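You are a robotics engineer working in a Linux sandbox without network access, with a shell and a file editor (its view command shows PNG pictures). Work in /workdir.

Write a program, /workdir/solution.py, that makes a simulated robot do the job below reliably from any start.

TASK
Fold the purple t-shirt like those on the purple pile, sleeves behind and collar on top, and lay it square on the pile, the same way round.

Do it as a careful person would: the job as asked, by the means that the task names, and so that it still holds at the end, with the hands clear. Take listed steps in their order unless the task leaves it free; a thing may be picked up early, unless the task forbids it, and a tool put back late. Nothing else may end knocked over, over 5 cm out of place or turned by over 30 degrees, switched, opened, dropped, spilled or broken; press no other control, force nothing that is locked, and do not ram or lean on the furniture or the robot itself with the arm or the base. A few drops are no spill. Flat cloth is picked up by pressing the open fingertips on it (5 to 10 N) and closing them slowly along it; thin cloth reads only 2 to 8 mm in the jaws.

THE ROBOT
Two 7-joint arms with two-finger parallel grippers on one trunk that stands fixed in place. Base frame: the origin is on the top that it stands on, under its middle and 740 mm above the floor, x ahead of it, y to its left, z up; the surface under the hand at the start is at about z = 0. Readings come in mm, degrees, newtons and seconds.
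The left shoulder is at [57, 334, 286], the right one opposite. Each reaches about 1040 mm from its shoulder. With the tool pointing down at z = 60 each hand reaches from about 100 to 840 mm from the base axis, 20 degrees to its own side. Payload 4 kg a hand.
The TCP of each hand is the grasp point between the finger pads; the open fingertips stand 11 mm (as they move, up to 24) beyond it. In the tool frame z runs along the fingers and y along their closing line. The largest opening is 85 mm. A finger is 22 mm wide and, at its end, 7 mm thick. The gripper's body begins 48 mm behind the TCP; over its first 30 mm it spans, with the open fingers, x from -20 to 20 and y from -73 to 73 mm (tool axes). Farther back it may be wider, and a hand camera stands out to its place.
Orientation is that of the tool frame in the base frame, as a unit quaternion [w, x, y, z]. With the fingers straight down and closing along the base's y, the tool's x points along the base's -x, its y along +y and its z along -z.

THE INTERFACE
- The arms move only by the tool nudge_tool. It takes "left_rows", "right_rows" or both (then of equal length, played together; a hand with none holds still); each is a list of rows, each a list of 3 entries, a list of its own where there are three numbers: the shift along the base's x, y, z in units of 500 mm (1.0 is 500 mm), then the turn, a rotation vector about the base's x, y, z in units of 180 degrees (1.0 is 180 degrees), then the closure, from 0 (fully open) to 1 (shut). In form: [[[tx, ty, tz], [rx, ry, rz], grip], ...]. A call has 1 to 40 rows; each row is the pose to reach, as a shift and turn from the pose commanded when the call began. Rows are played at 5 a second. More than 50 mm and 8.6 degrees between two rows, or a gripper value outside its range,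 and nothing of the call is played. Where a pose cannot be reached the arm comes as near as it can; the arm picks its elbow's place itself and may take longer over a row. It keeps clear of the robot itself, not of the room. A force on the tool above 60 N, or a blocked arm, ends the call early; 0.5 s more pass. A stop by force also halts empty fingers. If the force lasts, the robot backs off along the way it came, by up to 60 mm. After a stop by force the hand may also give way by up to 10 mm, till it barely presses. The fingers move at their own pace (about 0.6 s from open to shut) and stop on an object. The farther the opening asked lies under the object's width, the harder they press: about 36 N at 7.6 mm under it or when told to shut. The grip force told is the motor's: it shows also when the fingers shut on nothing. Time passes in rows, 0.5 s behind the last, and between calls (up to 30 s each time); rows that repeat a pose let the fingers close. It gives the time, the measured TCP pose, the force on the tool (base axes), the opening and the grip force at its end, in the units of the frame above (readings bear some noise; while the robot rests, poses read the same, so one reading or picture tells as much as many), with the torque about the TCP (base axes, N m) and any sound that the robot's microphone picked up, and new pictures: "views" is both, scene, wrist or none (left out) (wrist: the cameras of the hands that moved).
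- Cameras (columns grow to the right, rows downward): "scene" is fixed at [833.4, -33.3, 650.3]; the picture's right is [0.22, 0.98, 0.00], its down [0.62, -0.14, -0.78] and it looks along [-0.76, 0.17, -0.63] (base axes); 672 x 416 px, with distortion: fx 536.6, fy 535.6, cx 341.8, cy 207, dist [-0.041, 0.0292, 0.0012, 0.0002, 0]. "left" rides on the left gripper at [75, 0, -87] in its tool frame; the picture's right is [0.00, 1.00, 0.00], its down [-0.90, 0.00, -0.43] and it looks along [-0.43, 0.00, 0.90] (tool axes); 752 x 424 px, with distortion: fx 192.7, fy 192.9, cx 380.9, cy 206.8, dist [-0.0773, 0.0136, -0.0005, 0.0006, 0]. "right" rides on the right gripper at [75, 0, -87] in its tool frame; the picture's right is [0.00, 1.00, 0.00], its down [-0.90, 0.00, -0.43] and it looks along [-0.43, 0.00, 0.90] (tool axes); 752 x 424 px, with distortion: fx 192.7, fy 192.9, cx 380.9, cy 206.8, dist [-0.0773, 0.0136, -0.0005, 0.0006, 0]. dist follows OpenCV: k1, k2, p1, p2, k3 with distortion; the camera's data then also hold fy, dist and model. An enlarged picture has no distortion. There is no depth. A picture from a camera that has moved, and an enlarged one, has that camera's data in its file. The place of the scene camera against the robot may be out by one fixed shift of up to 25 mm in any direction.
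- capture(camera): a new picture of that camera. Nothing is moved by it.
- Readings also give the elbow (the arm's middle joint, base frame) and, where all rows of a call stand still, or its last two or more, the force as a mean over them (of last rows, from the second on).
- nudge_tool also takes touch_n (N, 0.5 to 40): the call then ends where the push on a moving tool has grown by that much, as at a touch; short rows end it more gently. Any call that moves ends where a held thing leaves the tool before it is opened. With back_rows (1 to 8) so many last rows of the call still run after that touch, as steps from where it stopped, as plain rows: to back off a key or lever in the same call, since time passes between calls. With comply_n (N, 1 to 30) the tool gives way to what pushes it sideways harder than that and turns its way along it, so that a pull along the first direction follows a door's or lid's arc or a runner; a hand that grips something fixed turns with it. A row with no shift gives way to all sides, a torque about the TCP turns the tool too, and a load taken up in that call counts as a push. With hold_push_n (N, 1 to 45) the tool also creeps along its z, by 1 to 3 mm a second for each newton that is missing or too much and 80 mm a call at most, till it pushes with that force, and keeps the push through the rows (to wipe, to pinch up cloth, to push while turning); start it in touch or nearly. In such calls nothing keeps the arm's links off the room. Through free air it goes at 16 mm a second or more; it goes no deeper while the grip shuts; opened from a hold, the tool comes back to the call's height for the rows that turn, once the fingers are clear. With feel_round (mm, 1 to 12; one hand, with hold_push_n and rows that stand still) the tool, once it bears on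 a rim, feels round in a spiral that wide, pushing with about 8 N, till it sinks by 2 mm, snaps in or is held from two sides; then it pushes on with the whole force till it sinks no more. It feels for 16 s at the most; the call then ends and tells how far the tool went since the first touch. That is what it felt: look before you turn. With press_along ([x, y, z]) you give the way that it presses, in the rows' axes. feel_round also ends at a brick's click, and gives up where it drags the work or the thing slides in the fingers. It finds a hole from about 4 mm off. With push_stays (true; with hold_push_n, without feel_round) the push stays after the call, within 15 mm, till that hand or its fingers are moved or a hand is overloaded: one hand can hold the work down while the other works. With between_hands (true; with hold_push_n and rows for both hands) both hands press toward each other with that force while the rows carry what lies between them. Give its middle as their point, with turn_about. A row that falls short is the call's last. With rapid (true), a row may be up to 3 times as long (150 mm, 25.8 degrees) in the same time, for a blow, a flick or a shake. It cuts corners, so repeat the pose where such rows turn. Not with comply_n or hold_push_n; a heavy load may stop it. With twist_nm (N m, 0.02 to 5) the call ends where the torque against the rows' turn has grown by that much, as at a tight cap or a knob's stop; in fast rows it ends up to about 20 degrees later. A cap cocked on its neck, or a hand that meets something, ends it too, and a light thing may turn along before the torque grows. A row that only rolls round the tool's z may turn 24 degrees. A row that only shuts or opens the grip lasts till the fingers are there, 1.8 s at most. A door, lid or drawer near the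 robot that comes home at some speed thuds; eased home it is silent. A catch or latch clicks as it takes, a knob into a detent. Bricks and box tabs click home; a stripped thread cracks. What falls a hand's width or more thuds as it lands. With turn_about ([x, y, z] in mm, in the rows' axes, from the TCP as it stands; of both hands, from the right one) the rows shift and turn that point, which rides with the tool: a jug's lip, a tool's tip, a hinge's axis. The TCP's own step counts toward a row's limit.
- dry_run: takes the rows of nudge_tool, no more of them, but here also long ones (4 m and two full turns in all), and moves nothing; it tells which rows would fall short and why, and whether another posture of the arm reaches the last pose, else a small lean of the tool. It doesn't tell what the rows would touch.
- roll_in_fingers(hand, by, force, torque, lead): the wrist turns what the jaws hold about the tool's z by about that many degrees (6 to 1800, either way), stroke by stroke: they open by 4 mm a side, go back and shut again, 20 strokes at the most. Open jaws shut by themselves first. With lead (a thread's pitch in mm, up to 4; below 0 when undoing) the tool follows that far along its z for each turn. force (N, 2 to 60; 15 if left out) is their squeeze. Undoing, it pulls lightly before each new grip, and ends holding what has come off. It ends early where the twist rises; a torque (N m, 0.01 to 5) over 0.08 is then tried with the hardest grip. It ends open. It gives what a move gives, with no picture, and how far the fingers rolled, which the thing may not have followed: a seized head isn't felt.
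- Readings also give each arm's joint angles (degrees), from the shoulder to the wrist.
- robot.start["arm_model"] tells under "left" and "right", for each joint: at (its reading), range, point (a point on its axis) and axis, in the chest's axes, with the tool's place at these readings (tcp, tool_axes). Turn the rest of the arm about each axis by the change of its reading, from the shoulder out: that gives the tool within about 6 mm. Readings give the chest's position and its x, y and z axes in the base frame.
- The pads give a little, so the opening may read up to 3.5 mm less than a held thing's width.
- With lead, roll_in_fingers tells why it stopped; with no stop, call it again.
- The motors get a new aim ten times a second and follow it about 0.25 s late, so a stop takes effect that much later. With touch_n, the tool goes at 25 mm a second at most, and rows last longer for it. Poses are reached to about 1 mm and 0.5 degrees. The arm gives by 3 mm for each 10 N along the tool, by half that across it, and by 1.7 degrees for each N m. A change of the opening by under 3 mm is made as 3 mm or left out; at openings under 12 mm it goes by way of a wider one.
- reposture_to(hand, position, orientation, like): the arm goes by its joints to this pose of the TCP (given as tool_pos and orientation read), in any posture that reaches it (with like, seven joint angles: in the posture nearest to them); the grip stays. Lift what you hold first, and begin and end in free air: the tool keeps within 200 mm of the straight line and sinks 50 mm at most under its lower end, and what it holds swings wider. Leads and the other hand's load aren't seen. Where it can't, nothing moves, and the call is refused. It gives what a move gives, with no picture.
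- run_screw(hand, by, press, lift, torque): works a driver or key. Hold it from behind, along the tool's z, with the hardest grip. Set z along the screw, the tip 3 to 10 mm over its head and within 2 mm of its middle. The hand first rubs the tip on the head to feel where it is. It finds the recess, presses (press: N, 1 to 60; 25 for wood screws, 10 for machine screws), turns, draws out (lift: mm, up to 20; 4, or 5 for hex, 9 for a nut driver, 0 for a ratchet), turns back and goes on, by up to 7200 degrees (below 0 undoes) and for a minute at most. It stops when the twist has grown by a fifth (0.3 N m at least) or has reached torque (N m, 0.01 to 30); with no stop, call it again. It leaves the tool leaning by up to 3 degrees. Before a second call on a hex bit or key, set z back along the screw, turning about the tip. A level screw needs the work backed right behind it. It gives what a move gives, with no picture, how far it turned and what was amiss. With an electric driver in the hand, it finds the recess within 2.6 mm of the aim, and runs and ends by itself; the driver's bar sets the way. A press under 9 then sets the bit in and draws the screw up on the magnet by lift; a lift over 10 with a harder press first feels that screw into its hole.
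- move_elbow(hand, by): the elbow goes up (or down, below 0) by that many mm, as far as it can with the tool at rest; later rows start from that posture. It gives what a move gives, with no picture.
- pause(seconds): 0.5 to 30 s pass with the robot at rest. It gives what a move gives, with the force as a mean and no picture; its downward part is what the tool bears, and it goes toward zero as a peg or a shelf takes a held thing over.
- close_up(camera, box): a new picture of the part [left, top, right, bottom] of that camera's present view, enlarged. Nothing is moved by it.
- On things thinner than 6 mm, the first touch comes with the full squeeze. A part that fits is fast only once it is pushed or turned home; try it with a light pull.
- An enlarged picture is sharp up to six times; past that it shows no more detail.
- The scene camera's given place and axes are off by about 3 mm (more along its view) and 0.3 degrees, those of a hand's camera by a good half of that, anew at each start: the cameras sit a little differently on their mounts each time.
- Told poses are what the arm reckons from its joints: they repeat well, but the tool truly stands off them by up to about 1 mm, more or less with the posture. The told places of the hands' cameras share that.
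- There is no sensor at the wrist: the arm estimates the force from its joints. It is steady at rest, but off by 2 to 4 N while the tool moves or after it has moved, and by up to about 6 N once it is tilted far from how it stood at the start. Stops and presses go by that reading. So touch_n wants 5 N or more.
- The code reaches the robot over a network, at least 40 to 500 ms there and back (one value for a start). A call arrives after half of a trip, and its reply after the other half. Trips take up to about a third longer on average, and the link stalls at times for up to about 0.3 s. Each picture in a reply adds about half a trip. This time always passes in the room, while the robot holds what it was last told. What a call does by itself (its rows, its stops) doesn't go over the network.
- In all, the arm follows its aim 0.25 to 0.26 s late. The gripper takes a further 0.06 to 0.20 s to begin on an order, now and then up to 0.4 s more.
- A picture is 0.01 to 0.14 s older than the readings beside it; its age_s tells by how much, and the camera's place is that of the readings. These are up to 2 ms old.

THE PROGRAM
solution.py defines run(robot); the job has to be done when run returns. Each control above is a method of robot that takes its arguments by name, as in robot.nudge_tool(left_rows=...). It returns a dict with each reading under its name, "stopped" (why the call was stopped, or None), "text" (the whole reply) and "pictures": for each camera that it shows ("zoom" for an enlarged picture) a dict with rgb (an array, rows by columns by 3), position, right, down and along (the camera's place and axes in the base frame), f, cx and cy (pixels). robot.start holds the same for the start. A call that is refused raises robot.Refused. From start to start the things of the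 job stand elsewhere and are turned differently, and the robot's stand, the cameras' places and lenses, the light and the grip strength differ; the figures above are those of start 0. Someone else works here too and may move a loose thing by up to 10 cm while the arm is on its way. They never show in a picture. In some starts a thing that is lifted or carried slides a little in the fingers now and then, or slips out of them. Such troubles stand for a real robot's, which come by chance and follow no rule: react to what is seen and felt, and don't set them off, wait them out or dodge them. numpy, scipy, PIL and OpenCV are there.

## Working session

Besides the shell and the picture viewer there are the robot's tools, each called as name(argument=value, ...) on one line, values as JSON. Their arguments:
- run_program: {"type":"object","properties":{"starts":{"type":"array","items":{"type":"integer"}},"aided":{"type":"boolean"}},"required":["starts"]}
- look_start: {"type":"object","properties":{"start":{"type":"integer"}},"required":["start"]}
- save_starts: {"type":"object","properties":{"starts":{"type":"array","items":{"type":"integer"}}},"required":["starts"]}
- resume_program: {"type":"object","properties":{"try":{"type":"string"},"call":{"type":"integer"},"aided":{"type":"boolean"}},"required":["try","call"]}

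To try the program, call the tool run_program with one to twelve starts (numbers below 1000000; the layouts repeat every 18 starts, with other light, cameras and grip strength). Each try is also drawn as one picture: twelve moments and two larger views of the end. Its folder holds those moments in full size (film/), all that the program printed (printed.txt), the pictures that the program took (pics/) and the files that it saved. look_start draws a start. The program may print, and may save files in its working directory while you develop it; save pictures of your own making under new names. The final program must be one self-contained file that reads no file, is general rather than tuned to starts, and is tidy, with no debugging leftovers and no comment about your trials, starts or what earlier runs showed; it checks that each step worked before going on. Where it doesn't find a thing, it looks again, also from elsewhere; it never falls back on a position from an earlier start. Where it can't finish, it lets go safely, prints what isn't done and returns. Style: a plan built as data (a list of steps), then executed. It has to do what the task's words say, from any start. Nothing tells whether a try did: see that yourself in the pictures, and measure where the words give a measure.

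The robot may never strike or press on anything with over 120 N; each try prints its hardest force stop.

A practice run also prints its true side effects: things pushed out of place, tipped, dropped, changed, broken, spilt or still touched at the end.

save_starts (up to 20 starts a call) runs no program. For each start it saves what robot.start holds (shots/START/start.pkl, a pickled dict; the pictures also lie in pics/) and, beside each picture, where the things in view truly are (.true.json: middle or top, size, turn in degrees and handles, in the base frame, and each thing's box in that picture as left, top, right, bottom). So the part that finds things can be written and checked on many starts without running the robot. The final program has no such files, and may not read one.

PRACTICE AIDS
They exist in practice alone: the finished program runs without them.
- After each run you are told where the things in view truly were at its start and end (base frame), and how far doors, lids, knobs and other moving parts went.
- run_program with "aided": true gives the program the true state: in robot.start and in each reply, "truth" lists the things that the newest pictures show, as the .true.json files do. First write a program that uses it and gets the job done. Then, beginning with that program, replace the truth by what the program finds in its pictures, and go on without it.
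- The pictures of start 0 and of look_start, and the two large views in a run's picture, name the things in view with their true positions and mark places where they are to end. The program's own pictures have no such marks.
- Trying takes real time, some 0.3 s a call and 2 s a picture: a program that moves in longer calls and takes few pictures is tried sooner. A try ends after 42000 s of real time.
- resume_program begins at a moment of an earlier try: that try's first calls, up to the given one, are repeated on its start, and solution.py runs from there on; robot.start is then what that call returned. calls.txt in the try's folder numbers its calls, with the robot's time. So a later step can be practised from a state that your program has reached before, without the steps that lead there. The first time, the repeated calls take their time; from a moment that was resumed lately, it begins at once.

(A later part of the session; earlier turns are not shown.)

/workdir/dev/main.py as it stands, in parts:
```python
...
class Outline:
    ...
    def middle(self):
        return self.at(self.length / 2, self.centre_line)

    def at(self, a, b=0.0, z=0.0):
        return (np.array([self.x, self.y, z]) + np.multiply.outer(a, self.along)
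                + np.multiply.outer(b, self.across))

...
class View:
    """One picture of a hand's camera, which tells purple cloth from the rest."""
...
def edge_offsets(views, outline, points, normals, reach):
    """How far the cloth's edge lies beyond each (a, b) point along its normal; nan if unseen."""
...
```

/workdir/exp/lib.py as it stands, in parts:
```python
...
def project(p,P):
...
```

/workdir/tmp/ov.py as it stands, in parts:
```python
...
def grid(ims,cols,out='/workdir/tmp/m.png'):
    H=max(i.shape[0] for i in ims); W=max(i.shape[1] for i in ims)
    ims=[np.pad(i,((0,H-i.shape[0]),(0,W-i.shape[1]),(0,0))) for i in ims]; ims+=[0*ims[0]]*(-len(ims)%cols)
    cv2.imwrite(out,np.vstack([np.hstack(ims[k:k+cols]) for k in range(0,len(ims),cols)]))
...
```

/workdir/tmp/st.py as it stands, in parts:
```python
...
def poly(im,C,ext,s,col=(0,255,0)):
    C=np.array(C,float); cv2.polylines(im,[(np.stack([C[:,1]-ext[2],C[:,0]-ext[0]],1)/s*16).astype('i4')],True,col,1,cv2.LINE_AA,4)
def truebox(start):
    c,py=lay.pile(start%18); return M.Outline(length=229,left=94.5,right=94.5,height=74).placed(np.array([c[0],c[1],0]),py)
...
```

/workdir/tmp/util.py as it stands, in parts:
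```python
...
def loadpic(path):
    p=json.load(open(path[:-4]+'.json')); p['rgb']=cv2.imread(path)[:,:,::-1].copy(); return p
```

run_program(starts=[126,127,128,129,130,131,132,133,134,135,136,137])

```text
start 126: the program ran to its end; ended at 261 s after 120 calls; force stops 0; side effects: none; picture: runs/014_start126/film.png
truly, at the start (base frame, mm): purple t-shirt middle [335.0, 17.0, 2.0], its own corners (two of the hem, then the upper outer ends) [[540.0, 216.0, 2.0], [588.0, -114.0, 2.0], [259.0, -249.0, 3.0], [184.0, 250.0, 3.0]], the middle of its top edge [134.0, -12.0, 2.0], 100% lying open; folded purple t-shirt middle [346.0, 442.0, 52.0], turned 79.0 degrees; folded purple t-shirt middle [340.0, 446.0, 31.0], turned 80.0 degrees; folded purple t-shirt middle [347.0, 449.0, 10.0], turned 77.0 degrees
truly, at the end (base frame, mm): purple t-shirt middle [352.0, 442.0, 75.0], its own corners (two of the hem, then the upper outer ends) [[244.0, 408.0, 68.0], [260.0, 491.0, 69.0], [309.0, 390.0, 71.0], [330.0, 483.0, 74.0]], the middle of its top edge [238.0, 460.0, 64.0], 27% lying open; folded purple t-shirt middle [346.0, 442.0, 52.0], turned 79.0 degrees; folded purple t-shirt middle [340.0, 446.0, 31.0], turned 80.0 degrees
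The shirt lies folded on the pile.

start 127: the program ran to its end; ended at 246 s after 120 calls; force stops 0; side effects: none; picture: runs/014_start127/film.png
truly, at the start (base frame, mm): purple t-shirt middle [308.0, -46.0, 2.0], its own corners (two of the hem, then the upper outer ends) [[515.0, 151.0, 2.0], [560.0, -179.0, 2.0], [229.0, -311.0, 3.0], [160.0, 189.0, 3.0]], the middle of its top edge [107.0, -73.0, 2.0], 100% lying open; folded purple t-shirt middle [350.0, 389.0, 52.0], turned 106.0 degrees; folded purple t-shirt middle [346.0, 381.0, 31.0], turned 107.0 degrees; folded purple t-shirt middle [349.0, 387.0, 10.0], turned 104.0 degrees
truly, at the end (base frame, mm): purple t-shirt middle [366.0, 392.0, 76.0], its own corners (two of the hem, then the upper outer ends) [[284.0, 330.0, 71.0], [251.0, 407.0, 67.0], [334.0, 342.0, 73.0], [328.0, 417.0, 75.0]], the middle of its top edge [256.0, 369.0, 65.0], 28% lying open
The shirt lies folded on the pile.

start 128: the program ran to its end; ended at 243 s after 119 calls; force stops 0; side effects: none; picture: runs/014_start128/film.png
truly, at the start (base frame, mm): purple t-shirt middle [331.0, 44.0, 2.0], its own corners (two of the hem, then the upper outer ends) [[581.0, 181.0, 2.0], [541.0, -149.0, 2.0], [186.0, -193.0, 3.0], [248.0, 308.0, 3.0]], the middle of its top edge [130.0, 68.0, 2.0], 100% lying open; folded purple t-shirt middle [442.0, 449.0, 52.0], turned 93.0 degrees; folded purple t-shirt middle [435.0, 441.0, 31.0], turned 94.0 degrees; folded purple t-shirt middle [440.0, 449.0, 10.0], turned 91.0 degrees
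truly, at the end (base frame, mm): purple t-shirt middle [459.0, 450.0, 75.0], its own corners (two of the hem, then the upper outer ends) [[355.0, 397.0, 70.0], [350.0, 483.0, 70.0], [423.0, 422.0, 67.0], [434.0, 492.0, 79.0]], the middle of its top edge [349.0, 441.0, 69.0], 27% lying open; folded purple t-shirt middle [442.0, 449.0, 52.0], turned 93.0 degrees; folded purple t-shirt middle [435.0, 441.0, 31.0], turned 94.0 degrees
The shirt lies folded on the pile.

start 129: the program ran to its end; ended at 248 s after 120 calls; force stops 0; side effects: none; picture: runs/014_start129/film.png
truly, at the start (base frame, mm): purple t-shirt middle [288.0, 13.0, 2.0], its own corners (two of the hem, then the upper outer ends) [[537.0, 153.0, 2.0], [500.0, -178.0, 2.0], [146.0, -225.0, 3.0], [202.0, 276.0, 3.0]], the middle of its top edge [86.0, 35.0, 2.0], 100% lying open; folded purple t-shirt middle [373.0, 491.0, 52.0], turned 78.0 degrees; folded purple t-shirt middle [368.0, 495.0, 31.0], turned 79.0 degrees; folded purple t-shirt middle [375.0, 498.0, 10.0], turned 77.0 degrees
truly, at the end (base frame, mm): purple t-shirt middle [391.0, 488.0, 74.0], its own corners (two of the hem, then the upper outer ends) [[282.0, 459.0, 70.0], [289.0, 547.0, 67.0], [341.0, 469.0, 76.0], [369.0, 523.0, 82.0]], the middle of its top edge [282.0, 512.0, 67.0], 28% lying open; folded purple t-shirt middle [373.0, 491.0, 52.0], turned 78.0 degrees; folded purple t-shirt middle [368.0, 495.0, 31.0], turned 79.0 degrees; folded purple t-shirt middle [375.0, 498.0, 10.0], turned 77.0 degrees
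The shirt lies folded on the pile.

start 130: the program ran to its end; ended at 261 s after 119 calls; force stops 0; side effects: none; picture: runs/014_start130/film.png
truly, at the start (base frame, mm): purple t-shirt middle [338.0, -5.0, 2.0], its own corners (two of the hem, then the upper outer ends) [[548.0, 188.0, 2.0], [587.0, -143.0, 2.0], [253.0, -269.0, 3.0], [194.0, 233.0, 3.0]], the middle of its top edge [137.0, -28.0, 2.0], 100% lying open; folded purple t-shirt middle [298.0, 510.0, 52.0], turned 79.0 degrees; folded purple t-shirt middle [292.0, 514.0, 31.0], turned 80.0 degrees; folded purple t-shirt middle [299.0, 518.0, 10.0], turned 78.0 degrees
truly, at the end (base frame, mm): purple t-shirt middle [313.0, 508.0, 75.0], its own corners (two of the hem, then the upper outer ends) [[198.0, 482.0, 70.0], [214.0, 567.0, 69.0], [268.0, 459.0, 72.0], [287.0, 552.0, 79.0]], the middle of its top edge [203.0, 525.0, 68.0], 27% lying open; folded purple t-shirt middle [298.0, 510.0, 52.0], turned 79.0 degrees; folded purple t-shirt middle [292.0, 514.0, 31.0], turned 80.0 degrees; folded purple t-shirt middle [299.0, 518.0, 10.0], turned 78.0 degrees
The shirt lies folded on the pile.

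start 131: the program ran to its end; ended at 259 s after 119 calls; force stops 0; side effects: none; picture: runs/014_start131/film.png
truly, at the start (base frame, mm): purple t-shirt middle [368.0, -3.0, 2.0], its own corners (two of the hem, then the upper outer ends) [[597.0, 166.0, 2.0], [601.0, -167.0, 2.0], [256.0, -257.0, 3.0], [250.0, 248.0, 3.0]], the middle of its top edge [165.0, -6.0, 2.0], 100% lying open; folded purple t-shirt middle [313.0, 453.0, 52.0], turned 57.0 degrees; folded purple t-shirt middle [308.0, 448.0, 31.0], turned 58.0 degrees; folded purple t-shirt middle [316.0, 450.0, 10.0], turned 56.0 degrees
truly, at the end (base frame, mm): purple t-shirt middle [321.0, 452.0, 74.0], its own corners (two of the hem, then the upper outer ends) [[212.0, 472.0, 68.0], [257.0, 550.0, 69.0], [263.0, 421.0, 72.0], [307.0, 506.0, 82.0]], the middle of its top edge [230.0, 516.0, 65.0], 28% lying open; folded purple t-shirt middle [313.0, 453.0, 52.0], turned 57.0 degrees; folded purple t-shirt middle [308.0, 448.0, 31.0], turned 58.0 degrees; folded purple t-shirt middle [316.0, 450.0, 10.0], turned 56.0 degrees
The shirt lies folded on the pile.

start 132: the program ran to its end; ended at 280 s after 120 calls; force stops 0; side effects: none; picture: runs/014_start132/film.png
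truly, at the start (base frame, mm): purple t-shirt middle [313.0, 5.0, 2.0], its own corners (two of the hem, then the upper outer ends) [[552.0, 161.0, 2.0], [536.0, -172.0, 2.0], [187.0, -241.0, 3.0], [210.0, 263.0, 3.0]], the middle of its top edge [110.0, 15.0, 2.0], 100% lying open; folded purple t-shirt middle [290.0, 455.0, 52.0], turned 90.0 degrees; folded purple t-shirt middle [283.0, 449.0, 31.0], turned 92.0 degrees; folded purple t-shirt middle [290.0, 457.0, 10.0], turned 89.0 degrees
truly, at the end (base frame, mm): purple t-shirt middle [310.0, 450.0, 76.0], its own corners (two of the hem, then the upper outer ends) [[218.0, 392.0, 74.0], [195.0, 490.0, 71.0], [271.0, 411.0, 82.0], [278.0, 483.0, 85.0]], the middle of its top edge [198.0, 448.0, 67.0], 27% lying open; folded purple t-shirt middle [290.0, 455.0, 52.0], turned 90.0 degrees
The shirt lies folded on the pile.

start 133: the program ran to its end; ended at 244 s after 120 calls; force stops 0; side effects: none; picture: runs/014_start133/film.png
truly, at the start (base frame, mm): purple t-shirt middle [307.0, 47.0, 2.0], its own corners (two of the hem, then the upper outer ends) [[565.0, 169.0, 2.0], [504.0, -159.0, 2.0], [148.0, -180.0, 3.0], [240.0, 316.0, 3.0]], the middle of its top edge [108.0, 84.0, 2.0], 100% lying open; folded purple t-shirt middle [377.0, 477.0, 52.0], turned 87.0 degrees; folded purple t-shirt middle [371.0, 474.0, 31.0], turned 88.0 degrees; folded purple t-shirt middle [377.0, 482.0, 10.0], turned 86.0 degrees
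truly, at the end (base frame, mm): purple t-shirt middle [385.0, 477.0, 76.0], its own corners (two of the hem, then the upper outer ends) [[286.0, 439.0, 71.0], [282.0, 515.0, 69.0], [350.0, 416.0, 71.0], [353.0, 523.0, 83.0]], the middle of its top edge [271.0, 480.0, 64.0], 26% lying open; folded purple t-shirt middle [377.0, 477.0, 52.0], turned 87.0 degrees; folded purple t-shirt middle [371.0, 474.0, 31.0], turned 88.0 degrees; folded purple t-shirt middle [377.0, 482.0, 10.0], turned 86.0 degrees
The shirt lies folded on the pile.

start 134: the program ran to its end; ended at 247 s after 119 calls; force stops 0; side effects: none; picture: runs/014_start134/film.png
truly, at the start (base frame, mm): purple t-shirt middle [306.0, 45.0, 2.0], its own corners (two of the hem, then the upper outer ends) [[500.0, 254.0, 2.0], [566.0, -73.0, 2.0], [243.0, -225.0, 3.0], [144.0, 269.0, 3.0]], the middle of its top edge [107.0, 5.0, 2.0], 100% lying open; folded purple t-shirt middle [358.0, 525.0, 52.0], turned 111.0 degrees; folded purple t-shirt middle [355.0, 520.0, 31.0], turned 112.0 degrees; folded purple t-shirt middle [357.0, 526.0, 10.0], turned 109.0 degrees
truly, at the end (base frame, mm): purple t-shirt middle [368.0, 533.0, 75.0], its own corners (two of the hem, then the upper outer ends) [[291.0, 465.0, 75.0], [255.0, 545.0, 71.0], [343.0, 475.0, 83.0], [318.0, 557.0, 76.0]], the middle of its top edge [258.0, 503.0, 64.0], 28% lying open; folded purple t-shirt middle [358.0, 525.0, 52.0], turned 111.0 degrees; folded purple t-shirt middle [355.0, 520.0, 31.0], turned 112.0 degrees; folded purple t-shirt middle [357.0, 526.0, 10.0], turned 109.0 degrees
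The shirt lies folded on the pile.

start 135: the program ran to its end; ended at 245 s after 120 calls; force stops 0; side effects: none; picture: runs/014_start135/film.png
truly, at the start (base frame, mm): purple t-shirt middle [288.0, 33.0, 2.0], its own corners (two of the hem, then the upper outer ends) [[555.0, 133.0, 2.0], [468.0, -189.0, 2.0], [111.0, -181.0, 3.0], [243.0, 306.0, 3.0]], the middle of its top edge [92.0, 86.0, 2.0], 100% lying open; folded purple t-shirt middle [412.0, 443.0, 52.0], turned 110.0 degrees; folded purple t-shirt middle [409.0, 439.0, 31.0], turned 111.0 degrees; folded purple t-shirt middle [411.0, 444.0, 10.0], turned 109.0 degrees
truly, at the end (base frame, mm): purple t-shirt middle [422.0, 447.0, 75.0], its own corners (two of the hem, then the upper outer ends) [[347.0, 369.0, 69.0], [312.0, 459.0, 67.0], [390.0, 399.0, 75.0], [369.0, 470.0, 84.0]], the middle of its top edge [316.0, 408.0, 64.0], 28% lying open; folded purple t-shirt middle [412.0, 443.0, 52.0], turned 110.0 degrees; folded purple t-shirt middle [409.0, 439.0, 31.0], turned 111.0 degrees; folded purple t-shirt middle [411.0, 444.0, 10.0], turned 109.0 degrees
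The shirt lies folded on the pile.

start 136: the program ran to its end; ended at 276 s after 120 calls; force stops 0; side effects: none; picture: runs/014_start136/film.png
truly, at the start (base frame, mm): purple t-shirt middle [276.0, 19.0, 2.0], its own corners (two of the hem, then the upper outer ends) [[503.0, 192.0, 2.0], [512.0, -141.0, 2.0], [168.0, -237.0, 3.0], [154.0, 268.0, 3.0]], the middle of its top edge [73.0, 13.0, 2.0], 100% lying open; folded purple t-shirt middle [422.0, 451.0, 52.0], turned 68.0 degrees; folded purple t-shirt middle [417.0, 447.0, 31.0], turned 69.0 degrees; folded purple t-shirt middle [424.0, 449.0, 10.0], turned 66.0 degrees
truly, at the end (base frame, mm): purple t-shirt middle [434.0, 450.0, 75.0], its own corners (two of the hem, then the upper outer ends) [[328.0, 460.0, 71.0], [361.0, 510.0, 74.0], [385.0, 410.0, 73.0], [418.0, 501.0, 90.0]], the middle of its top edge [324.0, 488.0, 64.0], 27% lying open; folded purple t-shirt middle [422.0, 451.0, 52.0], turned 68.0 degrees; folded purple t-shirt middle [417.0, 448.0, 31.0], turned 69.0 degrees; folded purple t-shirt middle [424.0, 449.0, 10.0], turned 66.0 degrees
The shirt lies folded on the pile.

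start 137: the program ran to its end; ended at 260 s after 119 calls; force stops 0; side effects: none; picture: runs/014_start137/film.png
truly, at the start (base frame, mm): purple t-shirt middle [355.0, 71.0, 2.0], its own corners (two of the hem, then the upper outer ends) [[592.0, 229.0, 2.0], [580.0, -104.0, 2.0], [232.0, -176.0, 3.0], [250.0, 328.0, 3.0]], the middle of its top edge [152.0, 79.0, 2.0], 100% lying open; folded purple t-shirt middle [387.0, 498.0, 52.0], turned 120.0 degrees; folded purple t-shirt middle [386.0, 495.0, 31.0], turned 121.0 degrees; folded purple t-shirt middle [387.0, 503.0, 10.0], turned 119.0 degrees
truly, at the end (base frame, mm): purple t-shirt middle [393.0, 505.0, 75.0], its own corners (two of the hem, then the upper outer ends) [[341.0, 411.0, 67.0], [286.0, 487.0, 70.0], [383.0, 437.0, 77.0], [339.0, 529.0, 77.0]], the middle of its top edge [290.0, 454.0, 64.0], 28% lying open; folded purple t-shirt middle [387.0, 498.0, 52.0], turned 120.0 degrees; folded purple t-shirt middle [386.0, 495.0, 31.0], turned 121.0 degrees; folded purple t-shirt middle [387.0, 503.0, 10.0], turned 119.0 degrees
The shirt lies folded on the pile.
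```

```bash
cd /workdir && cat tmp/st.py tmp/util.py tmp/lay.py | head -120; ls runs/014_start126 runs/014_start126/pics | head -80
```

```text
"""st.py RUN STAGE COLS [starts] : top views of the last views taken in a stage"""
import sys,pickle,glob,re; sys.path.insert(0,'/workdir/dev'); sys.path.insert(0,'/workdir/tmp')
import numpy as np, cv2, main as M, lay
from dataclasses import replace
from ov import grid
def entries(d): return [pickle.load(open(f,'rb')) for f in sorted(glob.glob(d+'/v[0-9]*.pkl'))]
def mk(e): b=M.robot_balls(e[1]); return [M.View(p,b) for p in e[0]]
def top(views,o,ext,s,z=None):
    a,b=np.meshgrid(np.arange(ext[0],ext[1],s),np.arange(ext[2],ext[3],s),indexing='ij'); P=o.at(a,b,o.height if z is None else z)
    im=np.zeros(a.shape+(3,))
    for v in views[::-1]:
        c=np.stack([v.sample(v.picture['rgb'][...,k].astype('f4'),P) for k in (2,1,0)],-1); im=np.where(np.isfinite(c),c,im)
    return im.astype('u1').copy()
def poly(im,C,ext,s,col=(0,255,0)):
    C=np.array(C,float); cv2.polylines(im,[(np.stack([C[:,1]-ext[2],C[:,0]-ext[0]],1)/s*16).astype('i4')],True,col,1,cv2.LINE_AA,4)
def truebox(start):
    c,py=lay.pile(start%18); return M.Outline(length=229,left=94.5,right=94.5,height=74).placed(np.array([c[0],c[1],0]),py)
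if __name__=='__main__':
    run,stage,cols=sys.argv[1],sys.argv[2],int(sys.argv[3]); ims=[]
    ds=[f'/workdir/runs/{run}_start{s}' for s in sys.argv[4:]] or sorted(glob.glob(f'/workdir/runs/{run}_start*'))
    for d in ds:
        n=int(d.split('start')[-1]); E=[e for e in entries(d) if re.search(stage,e[2])]
        if not E: continue
        e=E[-1]; v=mk(e); o=M.Outline(**e[3])
        if 'laid' in stage:
            o=truebox(n); ext=(-45,285,-140,140); s=0.8 if cols>3 else 0.6; im=top(v,o,ext,s); poly(im,[(0,94.5),(229,94.5),(229,-94.5),(0,-94.5)],ext,s)
        elif 'side' in stage:
            ext=(-30,490,-170,150) if 'right' in stage else (-30,490,-190,130); s=1.1 if cols>3 else 0.75; im=top(v,o,ext,s)
        else:
            o=M.search(v,o,130,30) or o; o=M.fit(v,o,('length','left','right')); ext=(-45,265,-140,140); s=0.8 if cols>3 else 0.6; im=top(v,o,ext,s); poly(im,o.corners(),ext,s)
        cv2.putText(im,str(n),(5,18),0,0.55,(0,0,255),1); ims.append(im)
    grid(ims,cols)
import pickle, json, numpy as np, cv2
def load(i): return pickle.load(open(f'/workdir/shots/{i}/start.pkl','rb'))
def truth(i):
    out={}
    for c in ('scene','left','right'):
        for t in json.load(open(f'/workdir/shots/{i}/pics/000_{c}.true.json'))['things']:
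            out[(t['name'],t['centre'][2] if 'folded' in t['name'] else 0)]=t
    return out
def project(p,P):
    P=np.asarray(P,float); d=P-np.asarray(p['position'])
    z=d@np.asarray(p['along']); zz=np.maximum(z,1e-3)
    x=d@np.asarray(p['right'])/zz; y=d@np.asarray(p['down'])/zz
    k=p.get('dist'); r2=x*x+y*y
    if k is not None:
        k1,k2,p1,p2,k3=k
        g=1+k1*r2+k2*r2**2+k3*r2**3
        x,y=x*g+2*p1*x*y+p2*(r2+2*x*x), y*g+p1*(r2+2*y*y)+2*p2*x*y
    u=p['f']*x+p['cx']; v=p.get('fy',p['f'])*y+p['cy']
    bad=(z<1)|(r2>9)
    return np.where(bad,-1e4,u),np.where(bad,-1e4,v)
def ortho(p,z=0,x0=-100,x1=750,y0=-550,y1=750,s=1.0):
    xs=np.arange(x1,x0,-s); ys=np.arange(y1,y0,-s)
    X,Y=np.meshgrid(xs,ys,indexing='ij')
    u,v=project(p,np.stack([X,Y,np.full_like(X,z,dtype=float)],-1))
    return cv2.remap(p['rgb'],u.astype('f4'),v.astype('f4'),cv2.INTER_CUBIC)
def loadpic(path):
    p=json.load(open(path[:-4]+'.json')); p['rgb']=cv2.imread(path)[:,:,::-1].copy(); return p
from clear import *
import util
def pile(i):
    for j in [i]+[k for k in range(100,120) if k%18==i]:
        T=[t for t in util.truth(j).values() if 'folded' in t['name']]
        if T: 
            t=max(T,key=lambda t:t['centre'][2]); return t['centre'],(t['yaw']-90+90)%180-90
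if __name__=='__main__':
  for i in range(18):
    S,yaw=shirt_frame(list(truth(i).values())); c,py=pile(i); P=frame(c,py)
    out=[]
    for a,z in ((-135,275),(87,78),(125,95)):
        row=[]
        for left in (14,30,45):
            tip=P(a,-76,z); best=None
            for fw in range(-35 if a>0 else 0,60):
                R=tilted(py-90,P,fw,left)
                if np.linalg.norm(tip-333.5*R.apply([0,0,1])-V(60,-330,286))<718: best=fw; break
            row.append(best)
        out.append(row)
    print(i,'neck',S(455,0)[:2].round(),'hem',S(0,0)[:2].round(),'yaw',round(yaw),'pile',c,round(py),out)
runs/014_start126:
calls.txt
film
film.png
pics
printed.txt
solution.py

runs/014_start126/pics:
000_left.json
000_left.png
000_right.json
000_right.png
000_scene.json
000_scene.png
007_left.json
007_left.png
008_right.json
008_right.png
013_left.json
013_left.png
018_left.json
018_left.png
025_left.json
025_left.png
026_right.json
026_right.png
039_left.json
039_left.png
040_right.json
040_right.png
046_right.json
046_right.png
047_left.json
047_left.png
060_left.json
060_left.png
061_right.json
061_right.png
069_left.json
069_left.png
070_right.json
070_right.png
077_left.json
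077_left.png
078_right.json
078_right.png
092_left.json
092_left.png
098_left.json
098_left.png
110_left.json
110_left.png
114_left.json
114_left.png
119_left.json
119_left.png
125_left.json
125_left.png
126_right.json
126_right.png
132_left.json
132_left.png
133_right.json
133_right.png
144_left.json
144_left.png
149_left.json
149_left.png
```

View /workdir/runs/014_start132/film.png

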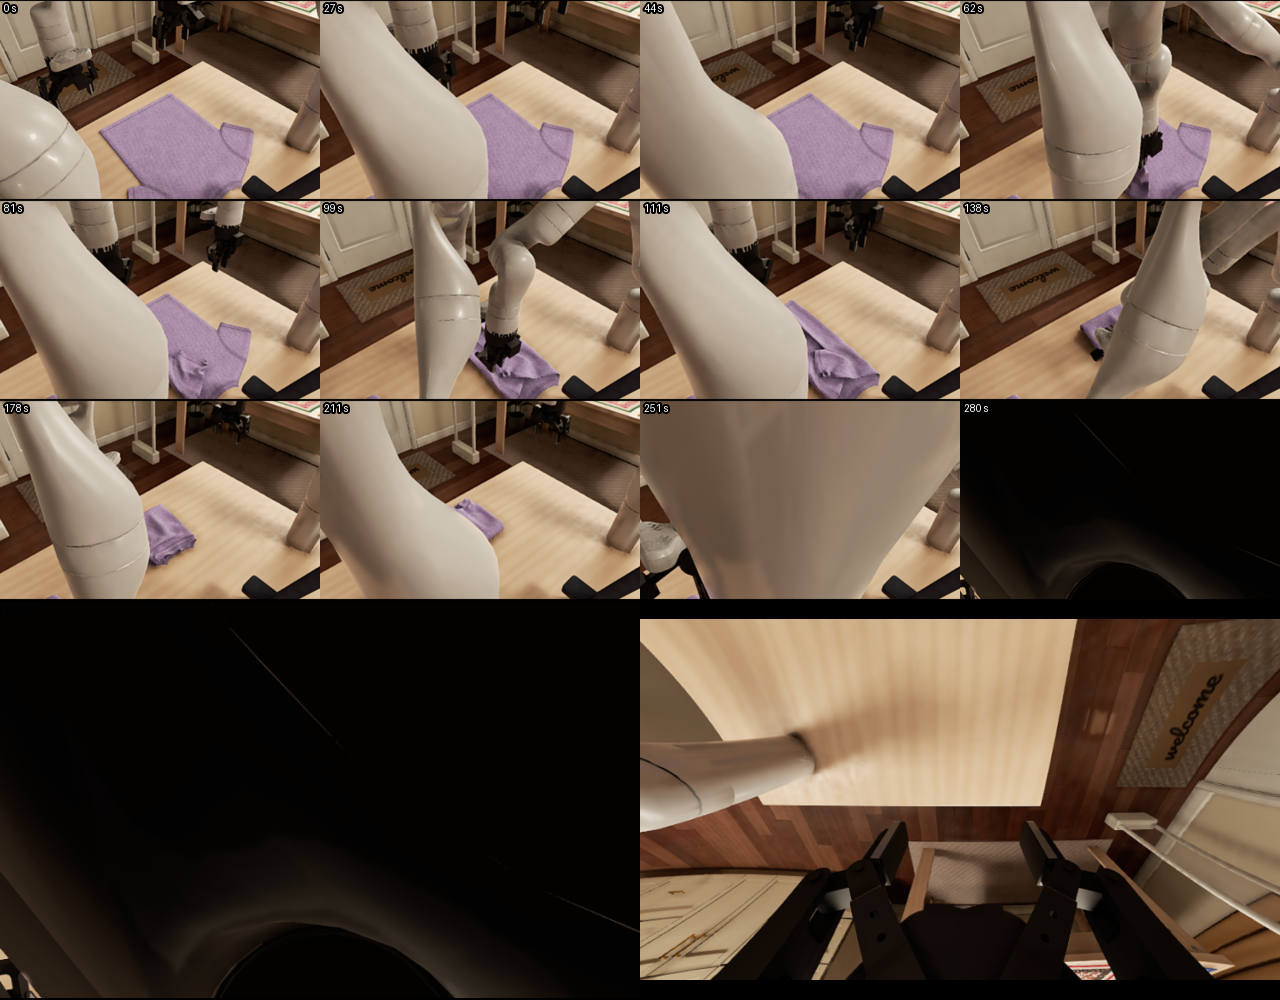

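```bash
cd /workdir && cat > tmp/fin.py <<'EOF'
"""fin.py RUN COLS [starts]: top view of the end with the true pile box, from the last two left pictures"""
import sys,glob,json; sys.path.insert(0,'/workdir/dev'); sys.path.insert(0,'/workdir/tmp')
import numpy as np, cv2, main as M, util, st
from ov import grid
run,cols=sys.argv[1],int(sys.argv[2]); ims=[]
ds=[f'/workdir/runs/{run}_start{s}' for s in sys.argv[3:]] or sorted(glob.glob(f'/workdir/runs/{run}_start*'))
for d in ds:
    n=int(d.split('start')[-1]); fs=sorted(glob.glob(d+'/pics/*_left.png'))[-2:]
    vs=[]
    for f in fs:
        p=util.loadpic(f)
        for k in ('along','right','down'): p[k]=np.array(p[k])
        vs.append(M.View(p,np.array([[0,0,-5000.,1]])))
    o=st.truebox(n); ext=(-45,285,-140,140); s=0.8 if cols>3 else 0.6
    # the view whose camera is nearest above the middle first
    vs.sort(key=lambda v: np.linalg.norm(v.eye[:2]-o.middle[:2]))
    im=st.top(vs[:1],o,ext,s); st.poly(im,[(0,94.5),(229,94.5),(229,-94.5),(0,-94.5)],ext,s)
    st.poly(im,[(-25,119.5),(254,119.5),(254,-119.5),(-25,-119.5)],ext,s,(0,200,255))
    cv2.putText(im,str(n),(5,18),0,0.55,(0,0,255),1); ims.append(im)
grid(ims,cols)
EOF
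python3 tmp/fin.py 014 4; cat runs/014_start132/pics/000_scene.json | head -30
```

```text
{"position": [-34.2, 374.6, 696.5], "right": [-0.6645, -0.7472, 0.0], "down": [-0.5003, 0.4449, -0.7428], "along": [0.5551, -0.4936, -0.6695], "f": 536.6, "cx": 341.8, "cy": 207.0, "fy": 535.6, "dist": [-0.041, 0.0292, 0.0012, 0.0002, 0], "model": "radial", "age_s": 0.079}
```

View /workdir/tmp/m.png

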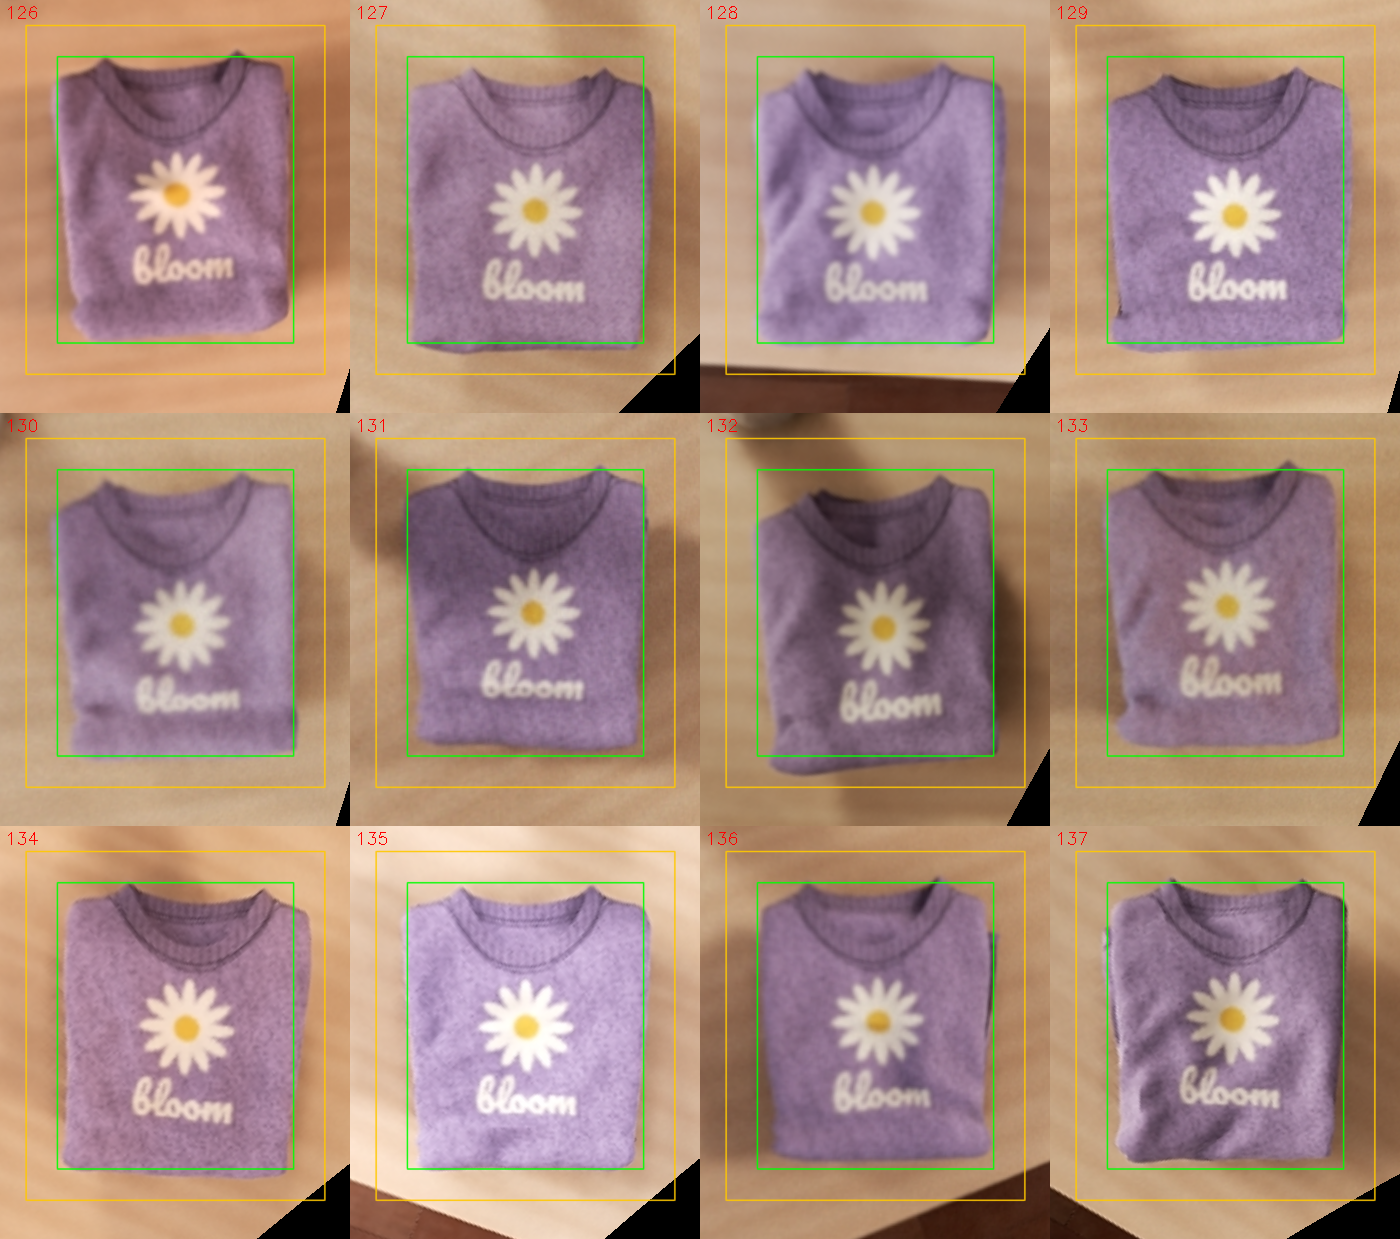

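```bash
cd /workdir && cat > tmp/meas.py <<'EOF'
"""meas.py RUN: edges of the laid shirt against the true pile box; oblique crops to tmp/m.png"""
import sys,glob,json; sys.path.insert(0,'/workdir/dev'); sys.path.insert(0,'/workdir/tmp')
import numpy as np, cv2, main as M, util, st
from dataclasses import replace
from ov import grid
run=sys.argv[1]; ims=[]
ds=[f'/workdir/runs/{run}_start{s}' for s in sys.argv[2:]] or sorted(glob.glob(f'/workdir/runs/{run}_start*'))
for d in ds:
    n=int(d.split('start')[-1]); fs=sorted(glob.glob(d+'/pics/*_left.png'))[-2:]
    vs=[]
    for f in fs:
        p=util.loadpic(f)
        for k in ('along','right','down'): p[k]=np.array(p[k])
        vs.append(M.View(p,np.array([[0,0,-5000.,1]])))
    o=st.truebox(n); vs.sort(key=lambda v: np.linalg.norm(v.eye[:2]-o.middle[:2]))
    o=replace(o,height=76)
    def edge(pts,nrm): return M.edge_offsets(vs[:1],o,np.array(pts,float),np.tile(np.array(nrm,float),(len(pts),1)),45)
    A=np.arange(45,205,8.); B=np.arange(-70,71,7.)
    L=edge([(a,94.5) for a in A],(0,1)); R=edge([(a,-94.5) for a in A],(0,-1)); F=edge([(229,b) for b in B],(1,0)); C=edge([(0,b) for b in B],(-1,0))
    sk=np.degrees(np.polyfit(A,(L-R)/2,1)[0])
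    print(n,'beyond the pile box: left %+.0f..%+.0f right %+.0f..%+.0f fold %+.0f..%+.0f collar tips %+.0f | size %.0f x %.0f | skew %+.1f'%(np.nanmin(L),np.nanmax(L),np.nanmin(R),np.nanmax(R),np.nanmin(F),np.nanmax(F),np.nanmax(C),229+np.nanmax(F)+np.nanmax(C),189+np.nanmax(L)+np.nanmax(R),sk))
    p=vs[1].picture; c=[o.at(a,b,z) for a in(-20,250) for b in(-115,115) for z in(0,90)]; u,v=util.project(p,np.array(c))
    x0,x1,y0,y1=int(max(u.min(),0)),int(min(u.max(),751)),int(max(v.min(),0)),int(min(v.max(),423))
    im=cv2.resize(p['rgb'][y0:y1,x0:x1,::-1],(350,330),interpolation=cv2.INTER_CUBIC).copy(); cv2.putText(im,str(n),(5,18),0,0.55,(0,0,255),1); ims.append(im)
grid(ims,4)
EOF
python3 tmp/meas.py 014; cat runs/014_start*/printed.txt | sort | uniq -c
```

```text
126 beyond the pile box: left -8..-6 right -18..+2 fold -12..-2 collar tips +0 | size 227 x 185 | skew +3.0
127 beyond the pile box: left -2..+8 right -8..-2 fold +4..+6 collar tips -12 | size 223 x 195 | skew -0.4
128 beyond the pile box: left -0..+10 right -8..+0 fold +0..+2 collar tips -8 | size 224 x 199 | skew -0.8
129 beyond the pile box: left -0..+6 right -10..-0 fold -0..+6 collar tips -10 | size 225 x 194 | skew +0.7
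130 beyond the pile box: left -2..+2 right -18..+2 fold -2..+2 collar tips -6 | size 225 x 193 | skew +3.7
131 beyond the pile box: left -6..+2 right -12..+0 fold -12..-6 collar tips -0 | size 223 x 192 | skew +0.9
132 beyond the pile box: left -4..+0 right -14..+0 fold +0..+14 collar tips -10 | size 232 x 190 | skew +3.4
133 beyond the pile box: left -10..-4 right -16..+0 fold -12..-8 collar tips +0 | size 221 x 185 | skew +3.4
134 beyond the pile box: left -4..+12 right -10..-8 fold -0..+6 collar tips -4 | size 231 x 193 | skew -3.0
135 beyond the pile box: left -6..+4 right -10..+2 fold -2..+0 collar tips -6 | size 224 x 196 | skew +0.0
136 beyond the pile box: left -10..+2 right -14..-4 fold -10..-6 collar tips +0 | size 223 x 188 | skew +0.3
137 beyond the pile box: left -8..+0 right -12..+2 fold -10..-6 collar tips -0 | size 222 x 191 | skew +1.5
     12 The shirt lies folded on the pile.
```

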